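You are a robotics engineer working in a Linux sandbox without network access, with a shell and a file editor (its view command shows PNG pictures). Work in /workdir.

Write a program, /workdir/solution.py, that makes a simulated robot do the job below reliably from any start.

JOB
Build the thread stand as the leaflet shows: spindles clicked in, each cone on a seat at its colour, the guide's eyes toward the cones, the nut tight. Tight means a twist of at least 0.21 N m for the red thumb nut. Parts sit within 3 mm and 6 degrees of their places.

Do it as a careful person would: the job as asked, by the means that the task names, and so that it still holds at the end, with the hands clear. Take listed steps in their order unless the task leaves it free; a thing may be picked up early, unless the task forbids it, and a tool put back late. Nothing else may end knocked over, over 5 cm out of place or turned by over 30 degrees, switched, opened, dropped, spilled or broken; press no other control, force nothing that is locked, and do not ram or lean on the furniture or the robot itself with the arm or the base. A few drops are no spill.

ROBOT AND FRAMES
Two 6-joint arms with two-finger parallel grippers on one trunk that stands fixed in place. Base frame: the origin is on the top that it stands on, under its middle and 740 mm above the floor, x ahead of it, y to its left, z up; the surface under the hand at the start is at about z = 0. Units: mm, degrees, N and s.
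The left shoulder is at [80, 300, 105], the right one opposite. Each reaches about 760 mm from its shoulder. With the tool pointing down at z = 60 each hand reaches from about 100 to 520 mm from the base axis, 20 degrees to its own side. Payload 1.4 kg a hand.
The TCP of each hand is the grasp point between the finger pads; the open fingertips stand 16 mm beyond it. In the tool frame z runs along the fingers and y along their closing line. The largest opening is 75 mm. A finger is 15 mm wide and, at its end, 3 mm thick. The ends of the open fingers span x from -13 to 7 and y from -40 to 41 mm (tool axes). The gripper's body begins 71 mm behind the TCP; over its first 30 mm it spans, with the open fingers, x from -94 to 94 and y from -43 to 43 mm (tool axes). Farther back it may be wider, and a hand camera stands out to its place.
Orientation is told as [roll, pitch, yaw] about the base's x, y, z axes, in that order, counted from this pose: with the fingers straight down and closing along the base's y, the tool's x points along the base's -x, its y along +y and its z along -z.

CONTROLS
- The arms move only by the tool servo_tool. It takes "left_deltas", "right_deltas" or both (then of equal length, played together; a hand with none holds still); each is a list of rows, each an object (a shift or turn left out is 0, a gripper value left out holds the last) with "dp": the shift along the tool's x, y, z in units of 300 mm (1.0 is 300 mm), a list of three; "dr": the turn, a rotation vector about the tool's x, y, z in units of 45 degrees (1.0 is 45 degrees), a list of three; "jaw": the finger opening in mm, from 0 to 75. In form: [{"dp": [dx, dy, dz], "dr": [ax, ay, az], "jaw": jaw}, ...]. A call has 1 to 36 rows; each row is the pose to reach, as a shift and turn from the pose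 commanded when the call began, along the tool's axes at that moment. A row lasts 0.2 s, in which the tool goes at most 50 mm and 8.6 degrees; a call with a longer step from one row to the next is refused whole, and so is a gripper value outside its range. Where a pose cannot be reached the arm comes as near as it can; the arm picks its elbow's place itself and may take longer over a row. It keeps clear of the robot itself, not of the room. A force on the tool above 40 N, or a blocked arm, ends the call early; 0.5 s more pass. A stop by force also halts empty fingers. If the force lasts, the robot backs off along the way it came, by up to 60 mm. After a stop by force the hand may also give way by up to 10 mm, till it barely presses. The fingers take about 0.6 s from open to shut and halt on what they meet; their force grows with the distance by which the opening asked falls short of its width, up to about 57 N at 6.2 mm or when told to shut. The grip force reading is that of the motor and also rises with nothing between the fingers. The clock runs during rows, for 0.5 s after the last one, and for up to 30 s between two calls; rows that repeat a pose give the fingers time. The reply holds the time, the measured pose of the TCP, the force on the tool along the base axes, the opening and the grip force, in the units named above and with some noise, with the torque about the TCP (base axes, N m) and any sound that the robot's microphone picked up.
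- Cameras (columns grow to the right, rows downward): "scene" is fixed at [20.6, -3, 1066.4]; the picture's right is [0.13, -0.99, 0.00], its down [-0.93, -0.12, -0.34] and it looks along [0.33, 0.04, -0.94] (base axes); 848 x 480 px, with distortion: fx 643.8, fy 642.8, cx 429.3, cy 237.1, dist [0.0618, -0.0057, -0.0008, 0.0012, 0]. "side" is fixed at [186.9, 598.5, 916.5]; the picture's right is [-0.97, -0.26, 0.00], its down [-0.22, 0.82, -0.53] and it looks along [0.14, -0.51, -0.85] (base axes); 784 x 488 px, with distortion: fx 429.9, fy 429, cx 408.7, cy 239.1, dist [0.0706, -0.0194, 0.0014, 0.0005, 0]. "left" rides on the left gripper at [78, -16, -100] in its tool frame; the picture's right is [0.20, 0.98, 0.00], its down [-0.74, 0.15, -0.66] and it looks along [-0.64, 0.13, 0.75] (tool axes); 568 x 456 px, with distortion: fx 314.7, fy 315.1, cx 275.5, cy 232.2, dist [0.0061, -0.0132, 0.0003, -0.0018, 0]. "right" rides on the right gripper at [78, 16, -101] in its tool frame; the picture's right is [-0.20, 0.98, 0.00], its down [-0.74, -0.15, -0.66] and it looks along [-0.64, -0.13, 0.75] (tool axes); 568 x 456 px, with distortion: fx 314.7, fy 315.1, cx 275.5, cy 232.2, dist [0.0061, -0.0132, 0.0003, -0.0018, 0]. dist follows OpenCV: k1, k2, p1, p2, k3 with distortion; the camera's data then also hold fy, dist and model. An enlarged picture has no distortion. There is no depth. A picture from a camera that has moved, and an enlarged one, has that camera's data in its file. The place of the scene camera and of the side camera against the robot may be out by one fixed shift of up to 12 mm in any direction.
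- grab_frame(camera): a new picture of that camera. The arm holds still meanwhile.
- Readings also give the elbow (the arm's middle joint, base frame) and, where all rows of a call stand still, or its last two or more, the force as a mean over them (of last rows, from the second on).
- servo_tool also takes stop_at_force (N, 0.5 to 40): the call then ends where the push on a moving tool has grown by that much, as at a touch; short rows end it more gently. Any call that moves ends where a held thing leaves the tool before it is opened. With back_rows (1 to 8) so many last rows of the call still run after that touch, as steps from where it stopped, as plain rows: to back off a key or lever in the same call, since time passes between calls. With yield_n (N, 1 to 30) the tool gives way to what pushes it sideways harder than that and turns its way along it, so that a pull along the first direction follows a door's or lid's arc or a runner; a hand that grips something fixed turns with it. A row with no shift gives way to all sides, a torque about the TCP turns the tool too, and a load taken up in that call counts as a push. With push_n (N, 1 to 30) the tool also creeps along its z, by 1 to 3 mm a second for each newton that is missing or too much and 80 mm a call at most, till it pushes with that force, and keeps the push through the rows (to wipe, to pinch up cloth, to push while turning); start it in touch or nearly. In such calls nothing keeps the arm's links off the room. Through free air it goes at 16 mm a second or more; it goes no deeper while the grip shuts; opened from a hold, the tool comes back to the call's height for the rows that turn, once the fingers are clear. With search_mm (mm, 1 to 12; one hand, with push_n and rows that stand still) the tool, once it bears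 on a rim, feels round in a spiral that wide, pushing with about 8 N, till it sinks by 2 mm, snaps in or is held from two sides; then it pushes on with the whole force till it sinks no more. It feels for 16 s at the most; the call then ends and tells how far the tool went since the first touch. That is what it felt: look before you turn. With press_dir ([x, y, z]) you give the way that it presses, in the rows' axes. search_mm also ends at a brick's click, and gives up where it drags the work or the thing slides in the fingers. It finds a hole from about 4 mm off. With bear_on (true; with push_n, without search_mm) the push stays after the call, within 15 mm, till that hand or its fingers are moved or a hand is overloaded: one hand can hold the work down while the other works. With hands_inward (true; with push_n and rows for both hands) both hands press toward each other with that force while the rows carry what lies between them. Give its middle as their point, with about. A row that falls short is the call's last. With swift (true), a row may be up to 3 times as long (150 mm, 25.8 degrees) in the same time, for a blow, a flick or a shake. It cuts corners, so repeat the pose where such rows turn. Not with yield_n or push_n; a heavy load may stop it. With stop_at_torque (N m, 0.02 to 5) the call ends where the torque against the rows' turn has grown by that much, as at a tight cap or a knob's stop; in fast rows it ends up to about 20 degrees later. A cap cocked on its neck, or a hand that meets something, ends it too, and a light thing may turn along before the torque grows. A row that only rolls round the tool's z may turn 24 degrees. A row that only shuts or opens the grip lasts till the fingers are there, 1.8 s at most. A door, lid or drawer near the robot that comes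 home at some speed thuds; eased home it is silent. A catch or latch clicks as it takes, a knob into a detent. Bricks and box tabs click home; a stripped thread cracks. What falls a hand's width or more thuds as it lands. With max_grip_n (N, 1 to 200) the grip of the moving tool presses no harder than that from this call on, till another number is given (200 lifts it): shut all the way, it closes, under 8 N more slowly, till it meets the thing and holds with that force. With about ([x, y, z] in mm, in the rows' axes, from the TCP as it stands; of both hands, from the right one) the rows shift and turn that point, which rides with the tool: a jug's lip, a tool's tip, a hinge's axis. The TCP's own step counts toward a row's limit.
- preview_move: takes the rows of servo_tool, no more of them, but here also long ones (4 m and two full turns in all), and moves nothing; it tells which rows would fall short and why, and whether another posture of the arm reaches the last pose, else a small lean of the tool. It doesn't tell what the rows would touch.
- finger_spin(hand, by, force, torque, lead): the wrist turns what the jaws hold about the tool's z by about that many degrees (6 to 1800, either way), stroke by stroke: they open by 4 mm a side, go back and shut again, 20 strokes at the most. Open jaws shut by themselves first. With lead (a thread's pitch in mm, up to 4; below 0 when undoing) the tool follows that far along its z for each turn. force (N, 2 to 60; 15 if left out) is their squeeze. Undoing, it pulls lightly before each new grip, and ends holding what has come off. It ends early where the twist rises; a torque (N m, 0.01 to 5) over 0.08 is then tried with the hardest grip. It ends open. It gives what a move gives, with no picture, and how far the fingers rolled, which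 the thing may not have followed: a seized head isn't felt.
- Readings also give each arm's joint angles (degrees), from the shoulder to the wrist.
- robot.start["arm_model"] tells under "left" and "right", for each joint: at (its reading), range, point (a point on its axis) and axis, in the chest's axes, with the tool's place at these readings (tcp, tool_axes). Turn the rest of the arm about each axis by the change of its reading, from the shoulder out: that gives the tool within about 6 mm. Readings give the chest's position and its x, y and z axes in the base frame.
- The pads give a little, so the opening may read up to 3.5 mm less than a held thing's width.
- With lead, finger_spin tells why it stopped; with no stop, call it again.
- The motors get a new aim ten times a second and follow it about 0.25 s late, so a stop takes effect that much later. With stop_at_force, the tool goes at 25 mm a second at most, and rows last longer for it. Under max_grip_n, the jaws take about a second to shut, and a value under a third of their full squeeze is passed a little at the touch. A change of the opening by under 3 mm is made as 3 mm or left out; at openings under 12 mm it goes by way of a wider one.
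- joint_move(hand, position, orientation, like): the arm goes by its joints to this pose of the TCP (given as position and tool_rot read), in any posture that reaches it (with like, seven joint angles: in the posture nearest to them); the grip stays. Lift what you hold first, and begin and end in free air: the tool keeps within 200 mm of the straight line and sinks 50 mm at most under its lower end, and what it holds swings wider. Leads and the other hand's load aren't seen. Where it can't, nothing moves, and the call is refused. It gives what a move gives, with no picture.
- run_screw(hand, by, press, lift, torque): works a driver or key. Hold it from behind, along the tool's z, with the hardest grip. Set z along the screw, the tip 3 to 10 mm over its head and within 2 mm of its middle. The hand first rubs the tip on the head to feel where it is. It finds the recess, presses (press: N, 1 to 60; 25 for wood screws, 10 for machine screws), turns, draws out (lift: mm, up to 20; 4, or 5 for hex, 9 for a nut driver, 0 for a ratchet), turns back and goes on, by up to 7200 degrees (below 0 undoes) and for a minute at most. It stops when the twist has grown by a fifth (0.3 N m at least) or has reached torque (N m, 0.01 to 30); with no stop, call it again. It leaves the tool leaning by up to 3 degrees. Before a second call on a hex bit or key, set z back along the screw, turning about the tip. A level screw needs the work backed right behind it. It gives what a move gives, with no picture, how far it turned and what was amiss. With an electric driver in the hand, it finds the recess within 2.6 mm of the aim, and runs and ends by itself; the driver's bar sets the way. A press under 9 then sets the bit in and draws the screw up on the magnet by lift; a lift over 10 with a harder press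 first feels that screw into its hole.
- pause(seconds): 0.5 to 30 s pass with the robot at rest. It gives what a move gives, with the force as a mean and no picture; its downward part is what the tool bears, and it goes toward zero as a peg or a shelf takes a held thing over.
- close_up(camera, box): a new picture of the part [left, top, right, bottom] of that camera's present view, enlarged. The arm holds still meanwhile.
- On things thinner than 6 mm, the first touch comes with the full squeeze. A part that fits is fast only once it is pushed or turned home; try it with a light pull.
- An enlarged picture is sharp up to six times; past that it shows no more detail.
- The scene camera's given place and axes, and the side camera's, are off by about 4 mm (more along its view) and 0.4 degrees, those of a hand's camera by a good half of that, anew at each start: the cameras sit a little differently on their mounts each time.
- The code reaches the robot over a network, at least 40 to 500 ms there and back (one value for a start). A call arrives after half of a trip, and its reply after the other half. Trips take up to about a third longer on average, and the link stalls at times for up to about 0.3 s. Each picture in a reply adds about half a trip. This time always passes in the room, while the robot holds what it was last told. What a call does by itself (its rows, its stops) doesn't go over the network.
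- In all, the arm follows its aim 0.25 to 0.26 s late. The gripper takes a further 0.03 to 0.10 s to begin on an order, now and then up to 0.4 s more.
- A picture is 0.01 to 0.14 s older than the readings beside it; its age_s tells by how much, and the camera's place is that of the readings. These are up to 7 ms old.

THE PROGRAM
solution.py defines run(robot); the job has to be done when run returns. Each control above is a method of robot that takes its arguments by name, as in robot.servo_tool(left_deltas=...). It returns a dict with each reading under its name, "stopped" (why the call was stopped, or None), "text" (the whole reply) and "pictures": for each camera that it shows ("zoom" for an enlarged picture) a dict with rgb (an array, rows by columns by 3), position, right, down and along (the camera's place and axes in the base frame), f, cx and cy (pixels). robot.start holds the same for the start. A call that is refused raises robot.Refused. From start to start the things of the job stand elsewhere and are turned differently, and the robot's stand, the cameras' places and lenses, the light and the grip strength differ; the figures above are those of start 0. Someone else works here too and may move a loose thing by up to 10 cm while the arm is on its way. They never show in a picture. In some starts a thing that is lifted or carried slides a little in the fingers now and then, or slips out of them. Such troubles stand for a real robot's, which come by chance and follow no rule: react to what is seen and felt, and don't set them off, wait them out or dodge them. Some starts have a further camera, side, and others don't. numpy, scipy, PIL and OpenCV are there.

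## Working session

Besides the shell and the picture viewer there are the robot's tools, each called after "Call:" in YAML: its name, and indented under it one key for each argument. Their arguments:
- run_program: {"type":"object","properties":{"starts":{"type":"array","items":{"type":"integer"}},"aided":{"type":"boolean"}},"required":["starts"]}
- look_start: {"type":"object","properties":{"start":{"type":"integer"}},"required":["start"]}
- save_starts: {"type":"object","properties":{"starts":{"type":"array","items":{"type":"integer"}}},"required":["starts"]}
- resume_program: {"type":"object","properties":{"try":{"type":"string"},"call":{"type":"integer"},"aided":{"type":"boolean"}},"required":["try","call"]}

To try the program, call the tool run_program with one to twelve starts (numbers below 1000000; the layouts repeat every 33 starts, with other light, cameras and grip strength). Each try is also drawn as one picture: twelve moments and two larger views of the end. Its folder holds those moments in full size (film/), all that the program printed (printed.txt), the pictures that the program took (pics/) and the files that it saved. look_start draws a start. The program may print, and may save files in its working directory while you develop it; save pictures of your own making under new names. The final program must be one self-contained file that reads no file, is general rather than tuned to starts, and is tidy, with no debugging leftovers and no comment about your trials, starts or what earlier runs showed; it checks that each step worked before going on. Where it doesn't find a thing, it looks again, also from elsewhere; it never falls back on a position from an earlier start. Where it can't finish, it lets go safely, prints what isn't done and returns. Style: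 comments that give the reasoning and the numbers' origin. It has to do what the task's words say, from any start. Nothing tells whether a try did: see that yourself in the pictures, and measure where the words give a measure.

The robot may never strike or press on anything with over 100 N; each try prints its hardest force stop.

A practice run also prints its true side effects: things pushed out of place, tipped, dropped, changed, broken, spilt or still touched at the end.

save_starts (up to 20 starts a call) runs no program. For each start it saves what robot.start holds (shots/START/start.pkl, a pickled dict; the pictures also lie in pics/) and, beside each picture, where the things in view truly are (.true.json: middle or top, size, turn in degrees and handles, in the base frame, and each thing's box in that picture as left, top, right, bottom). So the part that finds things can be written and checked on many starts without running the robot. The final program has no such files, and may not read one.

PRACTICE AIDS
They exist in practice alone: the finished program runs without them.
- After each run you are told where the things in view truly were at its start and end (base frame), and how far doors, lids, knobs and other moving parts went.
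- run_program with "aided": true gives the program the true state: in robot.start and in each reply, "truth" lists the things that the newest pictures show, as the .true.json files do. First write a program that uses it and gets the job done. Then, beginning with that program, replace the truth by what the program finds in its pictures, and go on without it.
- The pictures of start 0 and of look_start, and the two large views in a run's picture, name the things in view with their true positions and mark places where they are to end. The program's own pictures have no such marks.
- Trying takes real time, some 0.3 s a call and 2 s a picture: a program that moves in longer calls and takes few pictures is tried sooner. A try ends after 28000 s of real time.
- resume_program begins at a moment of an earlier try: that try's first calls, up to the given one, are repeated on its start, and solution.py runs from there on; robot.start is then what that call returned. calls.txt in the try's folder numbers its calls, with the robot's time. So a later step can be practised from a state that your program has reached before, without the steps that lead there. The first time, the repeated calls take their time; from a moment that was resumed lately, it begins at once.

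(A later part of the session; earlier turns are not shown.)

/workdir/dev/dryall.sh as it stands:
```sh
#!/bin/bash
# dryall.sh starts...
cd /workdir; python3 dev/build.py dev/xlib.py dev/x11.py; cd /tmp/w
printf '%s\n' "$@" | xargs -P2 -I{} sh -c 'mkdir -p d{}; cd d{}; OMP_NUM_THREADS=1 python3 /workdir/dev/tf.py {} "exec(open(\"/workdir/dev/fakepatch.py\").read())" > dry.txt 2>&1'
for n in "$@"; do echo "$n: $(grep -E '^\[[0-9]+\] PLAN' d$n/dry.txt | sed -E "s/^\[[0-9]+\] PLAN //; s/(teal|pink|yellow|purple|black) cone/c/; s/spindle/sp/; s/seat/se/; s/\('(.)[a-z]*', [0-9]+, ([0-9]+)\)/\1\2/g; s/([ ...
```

```bash
cd /workdir; cat src/55_finding.py src/60_calibrate.py
```

```text
# ----------------------------------------------------------------------------------------------
# Finding. Colour tells roughly where a thing may be, and its edges then confirm and place it.
# ----------------------------------------------------------------------------------------------
# A tint is a colour's logarithm: green, red over green and blue over green, each less the table's
# in the same camera. That takes out the light's and the camera's cast.
TINTS = {"table": (0, 0, 0), "shade": (-0.6, 0.02, 0), "white": (0.52, 0.23, 0.07), "grey": (-0.08, 0.18, 0.14),
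         "black": (-0.8, 0.19, 0.08), "wood": (-0.12, 0.42, -0.2), "red": (-0.7, 1.25, 0),
         "teal": (0.1, -0.25, 0.04), "pink": (-0.2, 0.59, 0.15), "purple": (-0.84, 0.53, 0.73),
         "yellow": (-0.07, 0.33, -0.8)}
THREADS = ("teal", "pink", "purple", "yellow", "black")
LAYERS = (2, 10, 18, 28, 50, 80, 140, 220)
GRID = 4.0


def logs(rgb):
    r, g, b = np.moveaxis(np.log(np.maximum(rgb, 0) + 4), -1, 0)
    return np.stack([g, r - g, b - g], -1)


def table_colours(views):
    """For each camera, the middle colour of the work area, most of which is bare table."""
    points = np.array([(x, y, 0.0) for x in range(150, 520, 12) for y in range(-500, 500, 12)])
    samples = collections.defaultdict(list)
    for view in views:
        samples[view.camera.name].append(logs(view.sample(view.project(points)[None])[0])[view.sees(points)])
    return {name: np.median(np.vstack(rows), 0) for name, rows in samples.items()}


def tint_gaps(colours, names=TINTS):
    """How unlike each of the named tints the colours are. Brightness counts less, as shading moves it."""
    return np.linalg.norm((colours[..., None, :] - [TINTS[name] for name in names]) * (0.3, 1, 1), axis=-1)


def tint_picture(view, table):
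    """The number of the nearest tint for each pixel."""
    colours = logs(view.image) - table
    bare = np.abs(colours[..., 1:]).max(-1) < 0.05
    if bare.mean() > 0.05:
        colours[..., 0] -= np.median(colours[bare, 0])
    return tint_gaps(colours).argmin(-1).astype(np.uint8)


def yaws(step, span=360):
    return turn(2, np.arange(0, span, step) * DEG)


def look_over(cell, low, high, times):
    """Takes pictures from above till each point of an area that a hand can reach is in so many."""
    points = np.array([(x, y, 10.0) for x in np.arange(low[0], high[0], 25) for y in np.arange(low[1], high[1], 25)])
    reaches = np.array([np.linalg.norm(points - arm.foot[:3, 3], axis=1) for arm in cell.arms])
    lacking = times * ((reaches.min(0) > 80) & (reaches.min(0) < 640) & (np.linalg.norm(points, axis=1) > 110))
    views = []
    for arm, reach in zip(cell.arms, reaches):
        mine = (reach <= reaches.min(0)) | bool(cell.other(arm).held)
        if not (lacking * mine).any():
            continue
        postures = np.vstack([cell.outlooks(arm, target, (300, 560), (50, 88), count=1000)
                              for target in cell.random.choice(points[lacking * mine > 0], 40)])
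        postures = np.array(list(itertools.islice(cell.free(arm, cell.random.permutation(postures)), 300)))
        covers = np.array([cell.sight(arm, q, points, cell.standing(), 680) for q in postures])
        while len(postures):
            gains = covers @ (np.maximum(lacking, 0) * mine)
            k = np.argmax(gains / (2 + np.abs(postures - arm.q).max(1)))
            if gains[k] < 4 + 0.008 * len(points):
                break
            rows = cell.route(arm, postures[k], tries=6)
            if rows is not None:
                arm.follow(rows)
                views.append(cell.view(arm))
                views[-1].blockers += [each.held.at(each.held.T) for each in cell.arms if each.held]
                lacking = lacking - covers[k]
            covers[k] = False
        cell.park(arm)
    cell.tables = table_colours(views) | cell.tables
    return views


class Survey:
    """For points in layers over an area, the share of the pictures that show each tint there.
    Inside a thing, all of them show its tint."""

    def __init__(self, views, tables, low, high):
        self.views = views
        self.points = np.stack(np.meshgrid(LAYERS, *(np.arange(a, b, GRID) for a, b in zip(low, high)),
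                                           indexing="ij"), -1)[..., [1, 2, 0]]
        counts = np.zeros((len(TINTS), *self.points.shape[:3]), np.float32)
        coarse = self.points[:, ::3, ::3]
        for view in views:
            seen = view.sees(coarse.reshape(-1, 3)).reshape(coarse.shape[:3]).repeat(3, 1).repeat(3, 2)
            cells = np.nonzero(seen[:, 1:counts.shape[2], 1:counts.shape[3]])
            u, v = np.clip(view.project(self.points[cells]) + 0.5, 0, view.lens.size - 1).astype(int).T
            counts[(tint_picture(view, tables[view.camera.name])[v, u], *cells)] += 1
        self.shares = dict(zip(TINTS, counts / (counts.sum(0) + 0.3)))

    def places(self, shape, tints, poses, known):
        """Scores and poses, best first, at which the shape is filled with its tint and its foot is
        not ringed by it. The poses tell how it may lie; they are shifted all over the area."""
        share = sum(self.shares[tint] for tint in tints.split())
        for thing in known:
            near = np.linalg.norm(self.points - thing.middle(), axis=-1) < thing.size() / 2 + 6
            near[near] = thing.shape.gap(apply(inv(thing.T), self.points[near])) < 4
            share[near] = 0
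        half = int(np.linalg.norm(shape.corners, axis=1).max() / GRID) + 6
        plane = np.moveaxis(np.mgrid[-half:half + 1, -half:half + 1, :1] * GRID, 0, -1)[:, :, 0]
        scores = np.zeros((len(poses), *share.shape[1:]), np.float32)
        for score, T in zip(scores, poses):
            gaps = np.array([shape.gap(apply(inv(T), plane + UP * z)) for z in LAYERS])
            inside = gaps <= 0
            around = (gaps > 8) & (gaps < 20) & (inside.any((1, 2)).cumsum() == 1)[:, None, None]
            for layer, kernel in zip(share, inside / inside.sum() - around / around.sum()):
                if kernel.any():
                    score += cv2.filter2D(layer, -1, kernel.astype(np.float32), borderType=cv2.BORDER_CONSTANT)
        best, which = scores.max(0), scores.argmax(0)
        peaks = np.argwhere((best == cv2.dilate(best, np.ones((half // 2 + 1,) * 2, np.uint8))) & (best > 0.15))
        return sorted(((best[i, j], shift(*self.points[0, i, j, :2], 0) @ poses[which[i, j]]) for i, j in peaks),
                      key=lambda place: -place[0])

    def confirm(self, thing, known, reaches):
        """Fits a thing that lies about right to the edges. Returns the share of them that it found."""
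        views = [view for view in self.views if len(view.outline(thing, known)[0]) > 20]
        for reach in reaches:
            angles = np.arange(-3, 4) * 0.5 * reach / thing.size() if thing.size() > 90 else [0]
            turns = inv(thing.T) @ [nudged(thing.T, np.r_[UP * angle, 0, 0, 0]) for angle in angles]
            sweep(views, thing, turns, reach, reach / 5, known)
        thing.cov = lying(thing)
        for _ in range(2):
            fit(views, [thing], 4, known)
        return sweep(views, thing.at(thing.T), KEYED, 1, 2, known)

    def find(self, name, shape, tint, poses, known, variants=KEYED):
        """The best match for a thing, or None. Variants are turns that its colour cannot tell apart."""
        best, merit = None, 0
        for colour, T in self.places(shape, tint, poses, known)[:5]:
            for variant in variants if colour + 1.5 > merit else ():
                thing = Thing(name, shape, T @ variant)
                # The leaflet's white merges with the wall's, so its colour places it poorly.
                edges = self.confirm(thing, known, (60, 20) if shape is LEAFLET else (8 + thing.size() / 30,))
                note("candidate", [thing], float(colour), float(edges))
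                if edges > 0.42 and thing.seen > 20 and colour + 2 * edges > merit:
                    best = thing
                    merit = best.merit = colour + 2 * edges
        return best


def lying(thing):
    """How a thing may differ from where it was found. Only the bar may lie off the table top."""
    cov = spread(np.eye(4), (0.01, 0.01, 3), (6, 6, 0.2))
    if thing.shape is BAR:
        cov += spread(thing.T, (1, 4, 4), (0, 0, 0)) + spread(np.eye(4), (0, 0, 0), (0, 0, 7))
    return cov


TABLE, WORK_AREA = ((40, -720), (800, 720)), ((110, -680), (640, 680))
END_FOR_END = turn(2, [0, np.pi])


def bar_rolls(*degrees):
    return [shift(5.8 * UP) @ flip @ turn(0, roll * DEG) @ shift(-5.8 * UP) for roll in degrees for flip in END_FOR_END]


def find_rack(survey, known):
    """The rack with the five spindles and the mast, which stand in it 42 mm apart. They tell it
    from the bar's wooden rest. Bright steel mirrors the table, so only its edges show."""
    known, best, merit = list(known), [], 0.3
    for _ in range(2):
        rack = survey.find("rack", RACK, "wood", yaws(4, 180), known)
        if not rack:
            break
        known.append(rack)
        for T in rack.T @ END_FOR_END:
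            load = [Thing("mast", MAST, T @ shift(105, 0, 7)),
                    *(Thing("spindle", SPINDLE, T @ shift(x, 0, 9)) for x in range(-105, 64, 42))]
            # The mast shows by what rises above the spindles.
            low = Thing("spindles", Shape([box((90, 120), (-15, 15), (0, 110))]), T)
            score = np.average([sweep(survey.views, part.at(part.T), KEYED, 3, 1.5, known + [low] * (part is load[0]))
                                for part in load], weights=(3, 1, 1, 1, 1, 1))
            note("rack end", float(score))
            if score > merit:
                best, merit = [rack, *load], score
    return best


def first_look(cell):
    """The base, to calibrate on, and the rack, whose mast is the one tall part. They are sought in
    one picture at a time, as the cameras' places do not agree yet."""
    fixed = [cell.view(name) for name in cell.fixed]
    cell.tables = table_colours(fixed)
    base, load = None, []
    for views in (lambda: fixed, lambda: look_over(cell, *WORK_AREA, 2)):
        for view in views():
            survey = Survey([view], cell.tables, *TABLE)
            if not base or base.support < 0.7 or base.seen < 150:
                base = survey.find("base", BASE, "white", yaws(4, 180), [], END_FOR_END)
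            load = load or find_rack(survey, [])
            if load and base and base.support >= 0.7 and base.seen >= 150:
                return base, load[0]
    raise Trouble("the base and the rack are not to be seen")


def find_all(cell, views):
    """All that the pictures show, the base first. Large things come first, as they hide others."""
    survey, known = Survey(views, cell.tables, *TABLE), cell.things[:1]

    def seek(name, shape, tint, poses, variants=KEYED):
        known.extend(filter(None, [survey.find(name, shape, tint, poses, known, variants)]))

    seek("leaflet", LEAFLET, "white", turn(2, np.arange(-130, -49, 4) * DEG))
    known += find_rack(survey, known)
    seek("bar", BAR, "black", shift(7 * UP) @ yaws(3, 180), bar_rolls(0, -90))
    seek("rest", REST, "wood", yaws(4, 180))
    for tint in THREADS:
        seek(f"{tint} cone", CONE, tint, KEYED)
    for _ in HOLES:
        seek("seat", SEAT, "grey", KEYED)
    seek("nut", NUT, "red", KEYED)
    # What stands on the table sets the cameras right, and these then give the bar's height.
    loose = [thing for thing in known[1:] if thing.cov is not None]
    for view in views:
        view.camera.cov = spread(view.camera.T, [0.3] * 3, [2.5] * 3)
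    for thing in loose:
        thing.cov = lying(thing)
    fit(views, [known[0].at(known[0].T), *loose], 4, [thing for thing in known[1:] if thing not in loose])
    return known


def read_marks(cell, views):
    """The thread colour that belongs at each hole, from the marks on the base's front edge."""
    base, gaps = cell.things[0], []
    for x, _ in HOLES:
        points = apply(base.T, [(x + along, -55.5, PLATE_TOP) for along in (-8, 0, 8)])
        colours = [logs(view.sample(view.project(points)[None])[0]) - cell.tables[view.camera.name]
                   for view in views if view.sees(points, cell.things[1:]).all()]
        if not colours:
            return None
        gaps.append(tint_gaps(np.median(np.vstack(colours), 0), THREADS))
    note("marks", np.array(gaps).round(2).tolist())
    return [THREADS[k] for k in linear_sum_assignment(gaps)[1]]


# ----------------------------------------------------------------------------------------------
# Calibration. Each arm looks at the stand's base from several postures. The base's edges tell
# where the camera truly was, and the arm's model is fitted to that.
# ----------------------------------------------------------------------------------------------
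def rise_from_start(cell):
    """Straight up, tipping outward as the wrist needs it, and then to the parking places."""
    for arm in cell.arms:
        arm.take_up_command()
        arm.glide(shift(arm.tcp()[:3, 3] + 160 * UP) @ tool_turn(arm.q[0], 35 * DEG), 35)
        cell.park(arm)


def sight_base(cell, arm, base, doubt):
    """One picture's measure of the base, which may appear up to doubt mm off its place."""
    view = cell.view(arm)
    seen = base.at(base.T)
    if doubt > 4:
        sweep([view], seen, turn(2, np.arange(-6, 6.1, 1.5) * DEG * doubt / 50), doubt, doubt / 10)
    for reach in (max(doubt / 6, 4), 3):
        seen.cov = spread(seen.T, (4, 4, 3), (10, 10, 15))
        fit([view], [seen], reach, cell.things[1:])
    note("base sighting", arm.name, [view], [seen], twist_between(base.T, seen.T))
    if seen.support < 0.6 or seen.seen < 120:
        return None
    # The model itself is good to about 0.08 degrees and 0.35 mm.
    cov = seen.posterior + spread(seen.T, [0.08] * 3, [0.35] * 3)
    return arm.q, arm.way, inv(view.camera.T) @ seen.T, np.linalg.cholesky(inv(cov)).T


def fit_model(sightings, base, guess):
    """Fits the errors of the arms, and the base's place on the table. Returns the misfits."""
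    arms = [arm for arm in sightings if sightings[arm]]
    data = {arm: [np.array(column) for column in zip(*sightings[arm])] for arm in arms}

    def unpack(x):
        T = nudged(guess, np.array([0, 0, DEG * x[2], 10 * x[0], 10 * x[1], 0]))
        return T, ERRORS[:, 0] + ERRORS[:, 1] * x[3:].reshape(len(arms), -1)

    def misfit(x):
        T, errors = unpack(x)
        parts = []
        for arm, e in zip(arms, errors):
            q, way, seen, weight = data[arm]
            twists = twist_between(T, arm.frames(q, way, e)[-1] @ arm.lens_mount(e) @ seen)
            parts.append(np.einsum("nij,nj->ni", weight, twists).ravel())
        return np.concatenate([*parts, x])

    start = np.concatenate([np.zeros(3), *((arm.errors - ERRORS[:, 0]) / ERRORS[:, 1] for arm in arms)])
    result = least_squares(misfit, start, loss="soft_l1", f_scale=3, max_nfev=25)
    base.T, errors = unpack(result.x)
    for arm, e in zip(arms, errors):
        arm.errors = e
    return np.linalg.norm(result.fun[:-len(start)].reshape(-1, 6), axis=1)


def calibrate(cell, base, sightings, guess, count, distance, elevation):
    """Takes count more sightings with each arm, from postures unlike those so far."""
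    marks = BASE.creases[::8, :3]
    for arm in cell.arms:
        postures = cell.outlooks(arm, base.middle(), distance, elevation, count=40000)[:800]
        visited, wanted = [entry[0] for entry in sightings[arm]], len(sightings[arm]) + count
        for _ in range(2 * count):
            novelty = np.min([np.linalg.norm(postures - q, axis=1) for q in visited or [arm.q]], 0)
            if len(sightings[arm]) == wanted or not cell.go_and_look(
                    arm, postures, apply(base.T, marks), cell.things[1:], -3 * novelty * bool(visited), 0.7):
                break
            visited.append(arm.q)
            sighting = sight_base(cell, arm, base, (50, 40, 30, 20, 12)[min(len(sightings[arm]), 4)])
            if sighting:
                sightings[arm].append(sighting)
                note("model", arm.name, arm.q / DEG, fit_model(sightings, base, guess)[-1])
        if len(sightings[arm]) < wanted - 2:
            raise Trouble(f"the {arm.name} camera does not show the base clearly")
        cell.park(arm)
```

```bash
cd /workdir; cat src/30_vision.py src/40_arm.py; cat dev/tf.py dev/fakepatch.py dev/build.py
```

```text
# ----------------------------------------------------------------------------------------------
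# Vision: shapes are laid over the pictures and moved till their edges meet the pictures' edges.
# ----------------------------------------------------------------------------------------------
def camera_pose(picture):
    axes = np.stack([picture["right"], picture["down"], picture["along"]], 1)
    return pose(Rotation.from_matrix(axes).as_rotvec(), picture["position"])


class Lens:
    def __init__(self, picture):
        self.focal = np.array([picture["f"], picture.get("fy", picture["f"])])
        # cx and cy count from the picture's corner, array indices from the first pixel's middle.
        self.centre = np.array([picture["cx"], picture["cy"]]) - 0.5
        self.dist = picture.get("dist", np.zeros(5))
        self.size = np.array(picture["rgb"].shape[1::-1])

    def project(self, local):
        depth = np.maximum(local[..., 2], 1e-3)
        x, y = np.clip(local[..., 0] / depth, -3, 3), np.clip(local[..., 1] / depth, -3, 3)
        k1, k2, p1, p2 = self.dist[:4]
        r2 = np.minimum(x * x + y * y, 2.5)
        gain = 1 + k1 * r2 + k2 * r2 * r2
        return np.stack([x * gain + 2 * p1 * x * y + p2 * (r2 + 2 * x * x),
                         y * gain + p1 * (r2 + 2 * y * y) + 2 * p2 * x * y], -1) * self.focal + self.centre

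    def holds(self, pixels, border=3):
        return ((pixels > border) & (pixels < self.size - 1 - border)).all(-1)


class View:
    """A picture, its camera (a Thing without shape), and the things that may block the sight."""

    def __init__(self, picture, camera, blockers=()):
        self.lens, self.camera, self.blockers = Lens(picture), camera, list(blockers)
        self.image = cv2.GaussianBlur(picture["rgb"].astype(np.float32), (0, 0), 0.7)
        self.maps = {}

    def project(self, points):
        T = self.camera.T
        return self.lens.project((points - T[:3, 3]) @ T[:3, :3])

    def scale(self, point):
        """Pixels to the mm at this point."""
        T = self.camera.T
        return self.lens.focal[0] / max((point - T[:3, 3]) @ T[:3, 2], 30)

    def sample(self, pixels, image=None):
        pixels = pixels.astype(np.float32)
        return cv2.remap(self.image if image is None else image, pixels[..., 0], pixels[..., 1],
                         cv2.INTER_LINEAR, borderMode=cv2.BORDER_REPLICATE)

    def sees(self, points, others=()):
        seen = self.lens.holds(self.project(points)) & (apply(inv(self.camera.T), points)[:, 2] > 0)
        seen[seen] = ~hidden(points[seen], self.camera.T[:3, 3], [*self.blockers, *others])
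        return seen

    def outline(self, thing, others=(), whole=False):
        """The thing's visible edge samples: points, pixels, outward normals and inner colours."""
        rows = thing.shape.edges(apply(inv(thing.T), self.camera.T[:3, 3]))
        if not whole:
            rows = rows[self.sees(apply(thing.T, rows[:, :3]), [o for o in others if o is not thing])]
        points = apply(thing.T, rows[:, :3])
        pixels = self.project(points)
        along, outward = (self.project(apply(thing.T, rows[:, :3] + 0.2 * rows[:, k:k + 3])) - pixels
                          for k in (3, 6))
        normals = unit(along)[:, ::-1] * (-1, 1)
        breadth = (normals * outward).sum(1) / (0.2 * self.scale(thing.middle()))
        # A face that is seen edge-on does not show its colour.
        keep = whole | (np.abs(breadth) > 0.18) | ~rows[:, 9:].any(1)
        return points[keep], pixels[keep], (normals * np.sign(breadth + 1e-9)[:, None])[keep], rows[keep, 9:]

    def find_edges(self, pixels, normals, colours, reach):
        """For each sample, how many pixels outward its edge lies; NaN where there is none."""
        steps = np.arange(-reach - 1, reach + 1.01, 0.5)
        rays = pixels[:, None] + normals[:, None] * steps[:, None]
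        sideways = (normals[:, ::-1] * (-1, 1))[:, None]
        profile = sum(self.sample(rays + sideways * k) for k in (-1.5, 0, 1.5)) / 3
        fall = profile[:, :-2] - profile[:, 2:]
        strength = np.where(colours.any(1)[:, None], np.einsum("nsc,nc->ns", fall, colours),
                            np.linalg.norm(fall, axis=2) / 3 ** 0.5)
        before, here, after = strength[:, :-2], strength[:, 1:-1], strength[:, 2:]
        steps = steps[2:-2]
        # 2.5 grey levels to the pixel stand clear of the cameras' grain.
        merit = ((here >= after) & (here > before) & (here > 2.5)) * np.sqrt(np.abs(here))
        merit = merit * np.exp(-(steps / reach) ** 2)
        pick = np.arange(len(pixels)), merit.argmax(1)
        bend = np.minimum(before[pick] - 2 * here[pick] + after[pick], -1e-6)
        offset = steps[pick[1]] + 0.25 * (before[pick] - after[pick]) / bend
        return np.where(merit[pick] > 0, offset, np.nan)

    def edge_maps(self, slack):
        """For eight directions: is there such an edge within slack pixels (0 to 1)?"""
        if slack not in self.maps:
            smooth = cv2.GaussianBlur(self.image, (0, 0), 1.0)
            gx, gy = (cv2.Sobel(smooth, cv2.CV_32F, i, 1 - i) / 8 for i in (1, 0))
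            total = np.sqrt((gx * gx + gy * gy).mean(2)) + 1e-6
            disc = cv2.getStructuringElement(cv2.MORPH_ELLIPSE, (2 * slack + 1,) * 2)
            maps = []
            for a in np.arange(8) * np.pi / 8:
                across = np.sqrt(((gx * float(np.cos(a)) + gy * float(np.sin(a))) ** 2).mean(2))
                found = (across / total) ** 8 * across ** 2 / (across ** 2 + 2.5 ** 2)
                maps.append(cv2.GaussianBlur(cv2.dilate(found, disc), (0, 0), 0.5 + slack / 2))
            self.maps[slack] = np.array(maps, np.float16)
        return self.maps[slack]


def hidden(points, eye, things):
    """Which points lie behind one of the things, with 1.5 mm to spare round their outlines."""
    result = np.zeros(len(points), bool)
    rays = unit(eye - points)
    for thing in things:
        offset = thing.middle() - eye
        near = np.flatnonzero(~result & (offset @ offset - (rays @ offset) ** 2 < (thing.size() / 2 + 3) ** 2))
        if len(near):
            # The rays start a little off the points, so that a thing does not hide what stands on it.
            back = inv(thing.T)
            result[near] = (thing.shape.hides(apply(back, points[near] + 6 * rays[near]), apply(back, eye), 1.5)
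                            | (thing.shape.gap(apply(back, points[near] + 2 * rays[near])) < -0.5))
    return result


def sweep(views, thing, turns, reach, step, others=(), axes=np.eye(3)[:2]):
    """Moves a thing to the best of many poses: each of the turns (poses in the thing's frame),
    shifted by up to reach along the axes. Returns the share of its outline that found edges."""
    ticks = np.arange(-(reach // step), reach // step + 1) * step
    shifts = np.array(list(itertools.product(ticks, repeat=len(axes)))) @ np.asarray(axes)
    best = (-1.0, thing.T)
    for T in [thing.T @ change for change in turns]:
        total, count = np.zeros(len(shifts)), 0
        for view in views:
            points, _, normals, _ = view.outline(thing.at(T), [o for o in others if o is not thing])
            keep = slice(None, None, len(points) // 120 + 1)
            points, normals = points[keep], normals[keep]
            if len(points) < 10:
                continue
            maps = view.edge_maps(int(np.ceil(0.5 * step * view.scale(points.mean(0)))))
            bins = np.round(np.arctan2(normals[:, 1], normals[:, 0]) / np.pi * 8).astype(int) % 8
            pixels = view.project(points + shifts[:, None])
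            u, v = np.moveaxis(np.clip(pixels + 0.5, 0, view.lens.size - 1).astype(int), -1, 0)
            total += np.where(view.lens.holds(pixels), maps[bins, v, u], 0.25).sum(1, float)
            count += len(points)
        # Where the edges leave a choice, as along a bar, the smaller shift wins.
        scores = total / max(count, 1) - 0.02 * (shifts ** 2).sum(1) / reach ** 2
        if scores.max() > best[0]:
            best = (scores.max(), shift(shifts[scores.argmax()]) @ T)
    thing.T = best[1]
    return best[0]


def across_sight(view, point):
    """Two directions square to the line of sight."""
    ray = unit(point - view.camera.T[:3, 3])
    first = unit(np.cross(view.camera.T[:3, 1], ray))
    return np.array([first, np.cross(ray, first)])


def align(views, things, point, reach, others):
    """Finds each thing in each picture by itself, then shifts things and cameras to agree."""
    free = [t for t in (*things, *(view.camera for view in views)) if t.cov is not None]
    H, g = block_diag(*(inv(t.cov[3:, 3:]) for t in free)), np.zeros(3 * len(free))
    for view, thing in itertools.product(views, things):
        trial, across = thing.at(thing.T), across_sight(view, point)
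        rest = [t for t in (*things, *others) if t is not thing]
        if len(view.outline(thing, rest)[0]) > 25 and sweep([view], trial, KEYED, reach, 0.7, rest, across) > 0.4:
            J = np.hstack([across * ((t is thing) - (t is view.camera)) for t in free])
            H += J.T @ J / 0.5 ** 2
            g += J.T @ across @ (trial.T - thing.T)[:3, 3] / 0.5 ** 2
    for t, step in zip(free, np.linalg.solve(H, g).reshape(-1, 3)):
        t.T = shift(step) @ t.T


def fit(views, things, reach=2.5, others=(), priors=None):
    """Moves the things and cameras that have a covariance till the edges agree.

    reach is how far off (mm) they may be at first. priors gives the poses that the covariances
    refer to, where these differ from the present ones. Each thing gets its support (the share of
    its visible samples that lie on an edge) and seen (their number); all get a posterior."""
    free = [t for t in dict.fromkeys([*things, *(v.camera for v in views)]) if t.cov is not None]
    slot = {t: slice(6 * i, 6 * i + 6) for i, t in enumerate(free)}
    prior = {t: (priors or {}).get(t, t.T) for t in free}
    size = 6 * len(free) + len(views)
    bloom = np.zeros(len(views))  # a camera's blur widens bright things by a part of a pixel
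    for share in (1, 0.7, 0.45, 0.3, 0.15, 0):
        matches = []
        for k, view in enumerate(views):
            for thing in things:
                points, pixels, normals, colours = view.outline(thing, [*things, *others])
                if len(points):
                    scale = view.scale(points.mean(0))
                    span = max(share * reach * scale, 1.5 + 0.15 * scale)
                    offsets = view.find_edges(pixels, normals, colours, span)
                    matches.append((k, thing, apply(inv(thing.T), points), normals,
                                    (pixels * normals).sum(1) + offsets, colours.sum(1), span, scale))
        for _ in range(3):
            H, g = np.zeros((size, size)), np.zeros(size)
            H[6 * len(free):, 6 * len(free):] = np.eye(len(views)) / 0.3 ** 2
            g[6 * len(free):] = bloom / 0.3 ** 2
            for t in free:
                H[slot[t], slot[t]] = inv(t.cov)
                g[slot[t]] = inv(t.cov) @ twist_between(prior[t], t.T)
            tally = {thing: np.zeros(2) for thing in things}
            for k, thing, local, normals, goal, polarity, span, scale in matches:
                view, points = views[k], apply(thing.T, local)
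                miss = (view.project(points) * normals).sum(1) + bloom[k] * polarity - goal
                miss, found = np.nan_to_num(miss), np.isfinite(miss)
                tally[thing] += (found & (np.abs(miss) < 0.8 + 0.15 * scale)).sum(), len(miss)
                eye, axes = view.camera.T[:3, 3], view.camera.T[:3, :3]
                seen = (points - eye) @ axes
                pull = np.c_[normals, -(normals * seen[:, :2]).sum(1) / seen[:, 2]] @ axes.T
                pull *= view.lens.focal[0] / seen[:, 2:]
                J = np.zeros((len(points), size))
                J[:, 6 * len(free) + k] = polarity
                for t, sign in ((thing, 1), (view.camera, -1)):
                    if t in slot:
                        J[:, slot[t]] = sign * np.c_[np.cross(points - t.T[:3, 3], pull), pull]
                # Neighbouring samples err alike, so each counts for less than its 0.2 px scatter.
                weight = found / (1 + (miss / (0.3 * span)) ** 2) ** 2 / (0.6 + 0.15 * scale) ** 2
                H += J.T @ (J * weight[:, None])
                g += J.T @ (miss * weight)
            step = -np.linalg.solve(H, g)
            for t in free:
                t.T = nudged(t.T, step[slot[t]])
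            bloom += step[6 * len(free):]
    for thing in things:
        thing.seen = int(tally[thing][0])
        thing.support = tally[thing][0] / max(tally[thing][1], 1)
    for t in free:
        t.posterior = inv(H)[slot[t], slot[t]]


# ----------------------------------------------------------------------------------------------
# The arms. Joint angles are kept as six radians, signed alike for both arms. The link lengths
# and joint ranges are those of robot.start["arm_model"], turned back to the zero pose.
# ----------------------------------------------------------------------------------------------
TOOL_DOWN = np.diag([-1.0, 1.0, -1.0, 1.0])
LOW = np.array([-148, -88, 2, -88, -88, -118]) * DEG
HIGH = np.array([148, 118, 175, 88, 88, 118]) * DEG
UPPER_ARM, FOREARM, WRIST, REACH = 264.0, (245.0, 0.0, 60.0), 74.0, (44.0, 0.0, 166.3)
LINK_MASS = (1.5, 1.0, 0.5, 1.1)  # kg, rough: they only scale the sag that is calibrated
STIFFNESS = np.array([80, 80, 80, 25, 10, 10])  # N m a radian, from the force readings in a push
FRICTION = np.array([0.24, 0.5, 0.48, 0.45, 0.42, 0.33]) * DEG  # how far a joint rests behind its aim

# What may differ from the readings, as (usual value, deviation), in mm and degrees: joint zeros,
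# the foot's place and tilt, the camera's mount, sag per N m of gravity, and play in the joints.
ERRORS = np.array([(0, 1.5)] * 6 + [(0, 6)] * 3 + [(0, 0.8)] * 2 + [(0, 2.5)] * 3 + [(0, 0.3)] * 3
                  + [(0, 1e-3), (0.06, 0.05), (0.14, 0.07), (0.14, 0.1), (0.27, 0.1), (0, 1e-3)]
                  + [(-0.15, 0.03), (-0.02, 0.02), (0, 0.02), (-0.02, 0.02), (-0.06, 0.03), (-0.02, 0.02)])


def links(foot, q):
    """Frames of the six joints and of the TCP; q may hold many postures."""
    q = np.moveaxis(np.asarray(q), -1, 0)
    frames = [foot @ turn(2, q[0])]
    for offset, axis, angle in (((20, 0, 105), 1, q[1]), ((0, 0, UPPER_ARM), 1, q[2] - np.pi / 2),
                                (FOREARM, 1, q[3] - np.pi / 2), ((0, 0, -WRIST), 0, -q[4]),
                                ((0, 0, 0), 2, -q[5])):
        frames.append(frames[-1] @ shift(offset) @ turn(axis, angle))
    return frames + [frames[-1] @ TOOL_DOWN @ shift(REACH)]


def jacobian(frames, point):
    """Rows: turn and shift (mm) of a point on the hand for one radian of each joint."""
    axes = np.stack([frames[j][..., :3, k] * sign for j, (k, sign) in
                     enumerate(((2, 1), (1, 1), (1, 1), (1, 1), (0, -1), (2, -1)))], -2)
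    levers = np.stack([point - frame[..., :3, 3] for frame in frames[:6]], -2)
    return np.swapaxes(np.concatenate([axes, np.cross(axes, levers)], -1), -1, -2)


def gravity(frames):
    """The joints' torque (N m) from the arm's weight."""
    places = [frame[..., :3, 3] for frame in frames]
    centres = [(places[j] + places[j + 1]) / 2 for j in (1, 2, 3)] + [0.7 * places[5] + 0.3 * places[6]]
    return sum(-9.81e-3 * mass * jacobian(frames, centre)[..., 5, :] * (np.arange(6) <= last)
               for mass, centre, last in zip(LINK_MASS, centres, (1, 2, 3, 5)))


def solve_joints(foot, T):
    """Joint angles for TCP poses, NaN where the arm is too short. The last two axes meet in the
    plane of the first four links, so the solution is closed."""
    W = inv(foot) @ T @ shift(np.negative(REACH)) @ TOOL_DOWN
    heading = np.arctan2(W[..., 1, 3], W[..., 0, 3])
    W = turn(2, -heading) @ W
    pitch = np.arctan2(W[..., 0, 2], W[..., 2, 2])
    out = W[..., 0, 3] - 20 + WRIST * np.sin(pitch)
    up = W[..., 2, 3] - 105 + WRIST * np.cos(pitch)
    forearm = np.linalg.norm(FOREARM)
    cosine = (out ** 2 + up ** 2 - UPPER_ARM ** 2 - forearm ** 2) / (2 * UPPER_ARM * forearm)
    bend = np.arccos(np.where(np.abs(cosine) <= 1, cosine, np.nan))
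    shoulder = np.arctan2(out, up) - np.arctan2(forearm * np.sin(bend), UPPER_ARM + forearm * np.cos(bend))
    elbow = bend + np.arctan2(FOREARM[2], FOREARM[0])
    return np.stack([heading, shoulder, elbow, pitch + np.pi - shoulder - elbow,
                     np.arcsin(np.clip(W[..., 1, 2], -1, 1)), -np.arctan2(W[..., 1, 0], W[..., 1, 1])], -1)


def joint_room(q):
    """Degrees to the nearest joint limit; negative where there is no such posture."""
    return np.nan_to_num(np.minimum(q - LOW, HIGH - q).min(-1) / DEG, nan=-99)


def tool_turn(heading, tilt):
    """The tool pointing down, tipped by tilt toward a heading, with its closing line level."""
    return turn(2, heading) @ turn(1, np.negative(tilt)) @ TOOL_DOWN
import sys; sys.path.insert(0,'/workdir/dev')
from fake import *
m=load_module(); m.ECHO[0]=True; m.DRAW[0]=False
if len(sys.argv)>2: exec(sys.argv[2])
m.run(Fake(int(sys.argv[1]),m))
def _insp(cell,arm,part,reach): pass
m.inspect=_insp
_j=m.Arm.jaws
def jaws(s,opening,rows=4,**k):
    _j(s,opening if opening>0 or 'max_grip_n' not in k else W[0],rows)
W=[10]; m.Arm.jaws=jaws
_p=m.take_hold
def take_hold(cell,arm,part,G): W[0]=G.width; _p(cell,arm,part,G)
m.take_hold=take_hold
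m.sight_work=lambda cell,eyes,target,*a: target
_c=m.click_home
def click_home(arm,goal):
    arm.cell.robot.r.state['text']='heard: snap'; _c(arm,goal); arm.cell.robot.r.state['text']=''
m.click_home=click_home
m.measure=lambda cell,arm,part,site,h:(np.zeros(6),site.target.T@site.pose)
m.Strokes.bar_yaw=lambda s,bar:-1
m.Strokes.tighten=lambda s,free:None
m.save_state=lambda *a:None
def get_ready(cell):
    import glob
    n=int(sys.argv[1]); m.rise_from_start(cell); cell.unknown=[]
    extra=pickle.load(open('/workdir/dev/extra.pkl','rb')).get(n%33,{})
    cell.things=m.truth_world(cell.robot.start['truth'],**extra); return list(m.THREADS[:2])+['yellow','purple','black']
m.get_ready=get_ready
import sys,glob
src=''.join(open(f).read() for f in sorted(glob.glob('/workdir/src/*.py')))
extra=''.join(open(f).read() for f in ['/workdir/dev/devtools.py']+sys.argv[1:])
open('/workdir/solution.py','w').write(src+extra)
```

```bash
cd /workdir; mkdir -p /tmp/w; (nohup nice dev/dryall.sh 16 17 18 19 20 21 22 23 24 25 27 28 29 30 31 32 > /tmp/w/all_16.txt 2>&1 &); sleep 3; ls -la solution.py
```

```text
-rw-r--r-- 1 agent agent 118860 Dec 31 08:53 solution.py
```

Call:
run_program:
  starts: [1,2]

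```text
start 1: the program ran to its end; ended at 1250 s after 637 calls; force stops 0; side effects: none; picture: runs/025_start1/film.png
truly, at the start (base frame, mm): thread stand base middle [233.0, 10.0, 20.0], turned -59.0 degrees; grey cone seat middle [210.0, -245.0, 17.0], turned -136.0 degrees; teal thread cone middle [299.0, 503.0, 50.0], turned -130.0 degrees; grey cone seat middle [303.0, -301.0, 17.0], turned 99.0 degrees; pink thread cone middle [404.0, 285.0, 50.0], turned -148.0 degrees; grey cone seat middle [284.0, -503.0, 17.0], turned 86.0 degrees; yellow thread cone middle [282.0, 278.0, 50.0], turned -9.0 degrees; grey cone seat middle [489.0, -139.0, 17.0], turned 117.0 degrees; purple thread cone middle [430.0, 372.0, 50.0], turned 95.0 degrees; grey cone seat middle [421.0, -372.0, 17.0], turned 153.0 degrees; black thread cone middle [284.0, 362.0, 50.0], turned 16.0 degrees; square mast middle [485.0, -415.0, 104.0], turned -90.0 degrees; thread guide bar middle [524.0, 130.0, 6.0], turned -89.0 degrees; steel spindle middle [485.0, -205.0, 57.0], turned 90.0 degrees; steel spindle middle [485.0, -247.0, 57.0], turned 90.0 degrees; steel spindle middle [485.0, -289.0, 57.0], turned 90.0 degrees
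truly, at the end (base frame, mm): thread stand base middle [233.0, 10.0, 20.0], turned -59.0 degrees; grey cone seat middle [140.0, 123.0, 38.0], turned -32.0 degrees; teal thread cone middle [139.0, 124.0, 75.0], turned 145.0 degrees; grey cone seat middle [286.0, -125.0, 38.0], turned 150.0 degrees; pink thread cone middle [176.0, 60.0, 75.0], turned 164.0 degrees; grey cone seat middle [178.0, 60.0, 38.0], turned -168.0 degrees; yellow thread cone middle [212.0, 0.0, 75.0], turned -78.0 degrees; grey cone seat middle [250.0, -63.0, 38.0], turned 103.0 degrees; purple thread cone middle [249.0, -62.0, 75.0], turned 38.0 degrees; grey cone seat middle [213.0, -1.0, 38.0], turned -131.0 degrees; black thread cone middle [286.0, -124.0, 75.0], turned -94.0 degrees; square mast middle [267.0, 30.0, 103.0], turned -63.0 degrees; thread guide bar middle [256.0, 26.0, 177.0], turned -68.0 degrees; steel spindle middle [287.0, -125.0, 55.0], turned 91.0 degrees; steel spindle middle [251.0, -63.0, 55.0], turned 90.0 degrees; steel spindle middle [214.0, -1.0, 55.0], turned 106.0 degrees
undone ['nut'] fitted 18
line 2313, in dev_run
    try: body(SPY)
         ~~~~^^^^^
  File "solution.py", line 2356, in body
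    try: build(cell, steps, undone)
         ~~~~~^^^^^^^^^^^^^^^^^^^^^
  File "solution.py", line 2255, in build
    screw_down(cell, arm, *of_shape(cell, NUT), *of_shape(cell, BAR))
    ~~~~~~~~~~^^^^^^^^^^^^^^^^^^^^^^^^^^^^^^^^^^^^^^^^^^^^^^^^^^^^^^^
  File "solution.py", line 2028, in screw_down
    strokes.tighten(strokes.run_down())
                    ~~~~~~~~~~~~~~~~^^
  File "solution.py", line 1970, in run_down
    self.look()
    ~~~~~~~~~^^
  File "solution.py", line 1963, in look
    miss, self.goal = measure(self.cell, self.arm, self.nut, self.nut.site, 16)
                      ~~~~~~~^^^^^^^^^^^^^^^^^^^^^^^^^^^^^^^^^^^^^^^^^^^^^^^^^^
  File "solution.py", line 1864, in measure
    raise Lost(site.target, "is not where it was")
<run_path>.Lost: the mast is not where it was

calls 637 clock 1250 real 1492 cpu 158

start 2: the program ran to its end; ended at 709 s after 344 calls; force stops 0; side effects: cone spindle is still touched; picture: runs/025_start2/film.png
truly, at the start (base frame, mm): thread stand base middle [375.0, -68.0, 20.0], turned 12.0 degrees; grey cone seat middle [371.0, -221.0, 17.0], turned 24.0 degrees; teal thread cone middle [306.0, 426.0, 50.0], turned -95.0 degrees; grey cone seat middle [181.0, -297.0, 17.0], turned -113.0 degrees; pink thread cone middle [328.0, 149.0, 50.0], turned -110.0 degrees; grey cone seat middle [271.0, -591.0, 17.0], turned -60.0 degrees; yellow thread cone middle [163.0, 129.0, 50.0], turned -162.0 degrees; grey cone seat middle [349.0, -331.0, 17.0], turned 63.0 degrees; purple thread cone middle [314.0, 324.0, 50.0], turned -64.0 degrees; grey cone seat middle [265.0, -386.0, 17.0], turned 90.0 degrees; black thread cone middle [243.0, 121.0, 50.0], turned 78.0 degrees; square mast middle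 [485.0, -515.0, 104.0], turned -90.0 degrees; thread guide bar middle [572.0, 198.0, 9.0], turned -5.0 degrees; steel spindle middle [485.0, -305.0, 57.0], turned 90.0 degrees; steel spindle middle [485.0, -347.0, 57.0], turned 90.0 degrees; steel spindle middle [485.0, -389.0, 57.0], turned 90.0 degrees
truly, at the end (base frame, mm): thread stand base middle [375.0, -68.0, 20.0], turned 12.0 degrees; grey cone seat middle [371.0, -221.0, 17.0], turned 24.0 degrees; teal thread cone middle [306.0, 426.0, 50.0], turned -95.0 degrees; grey cone seat middle [181.0, -297.0, 17.0], turned -113.0 degrees; pink thread cone middle [328.0, 149.0, 50.0], turned -110.0 degrees; grey cone seat middle [271.0, -591.0, 17.0], turned -60.0 degrees; yellow thread cone middle [163.0, 129.0, 50.0], turned -162.0 degrees; grey cone seat middle [349.0, -331.0, 17.0], turned 63.0 degrees; purple thread cone middle [314.0, 324.0, 50.0], turned -64.0 degrees; grey cone seat middle [265.0, -386.0, 17.0], turned 90.0 degrees; black thread cone middle [243.0, 121.0, 50.0], turned 78.0 degrees; square mast middle [485.0, -515.0, 104.0], turned -90.0 degrees; thread guide bar middle [572.0, 198.0, 9.0], turned -5.0 degrees; steel spindle middle [520.0, -60.0, 55.0], turned 132.0 degrees; steel spindle middle [450.0, -75.0, 55.0], turned 132.0 degrees; steel spindle middle [379.0, -89.0, 55.0], turned 132.0 degrees
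Trouble with the spindle: the right arm stopped: out of reach
Trouble with the spindle: the right arm stopped: out of reach
Trouble with the spindle: the right arm stopped: out of reach
Trouble with the spindle: the right arm stopped: out of reach
Trouble with the spindle: the right arm stopped: out of reach
Trouble with the spindle: the right arm stopped: out of reach
undone ['spindles', 'seats', 'cones', 'mast', 'bar', 'nut'] fitted 4
Traceback (most recent call last):
  File "solution.py", line 2313, in dev_run
    try: body(SPY)
         ~~~~^^^^^
  File "solution.py", line 2356, in body
    try: build(cell, steps, undone)
         ~~~~~^^^^^^^^^^^^^^^^^^^^^
  File "solution.py", line 2252, in build
    arm = fit_part(cell, part, places.pop(k)[0])
  File "solution.py", line 2240, in fit_part
    raise Trouble(f"the {part.name} could not be fitted")
<run_path>.Trouble: the spindle could not be fitted

calls 344 clock 709 real 692 cpu 75
```

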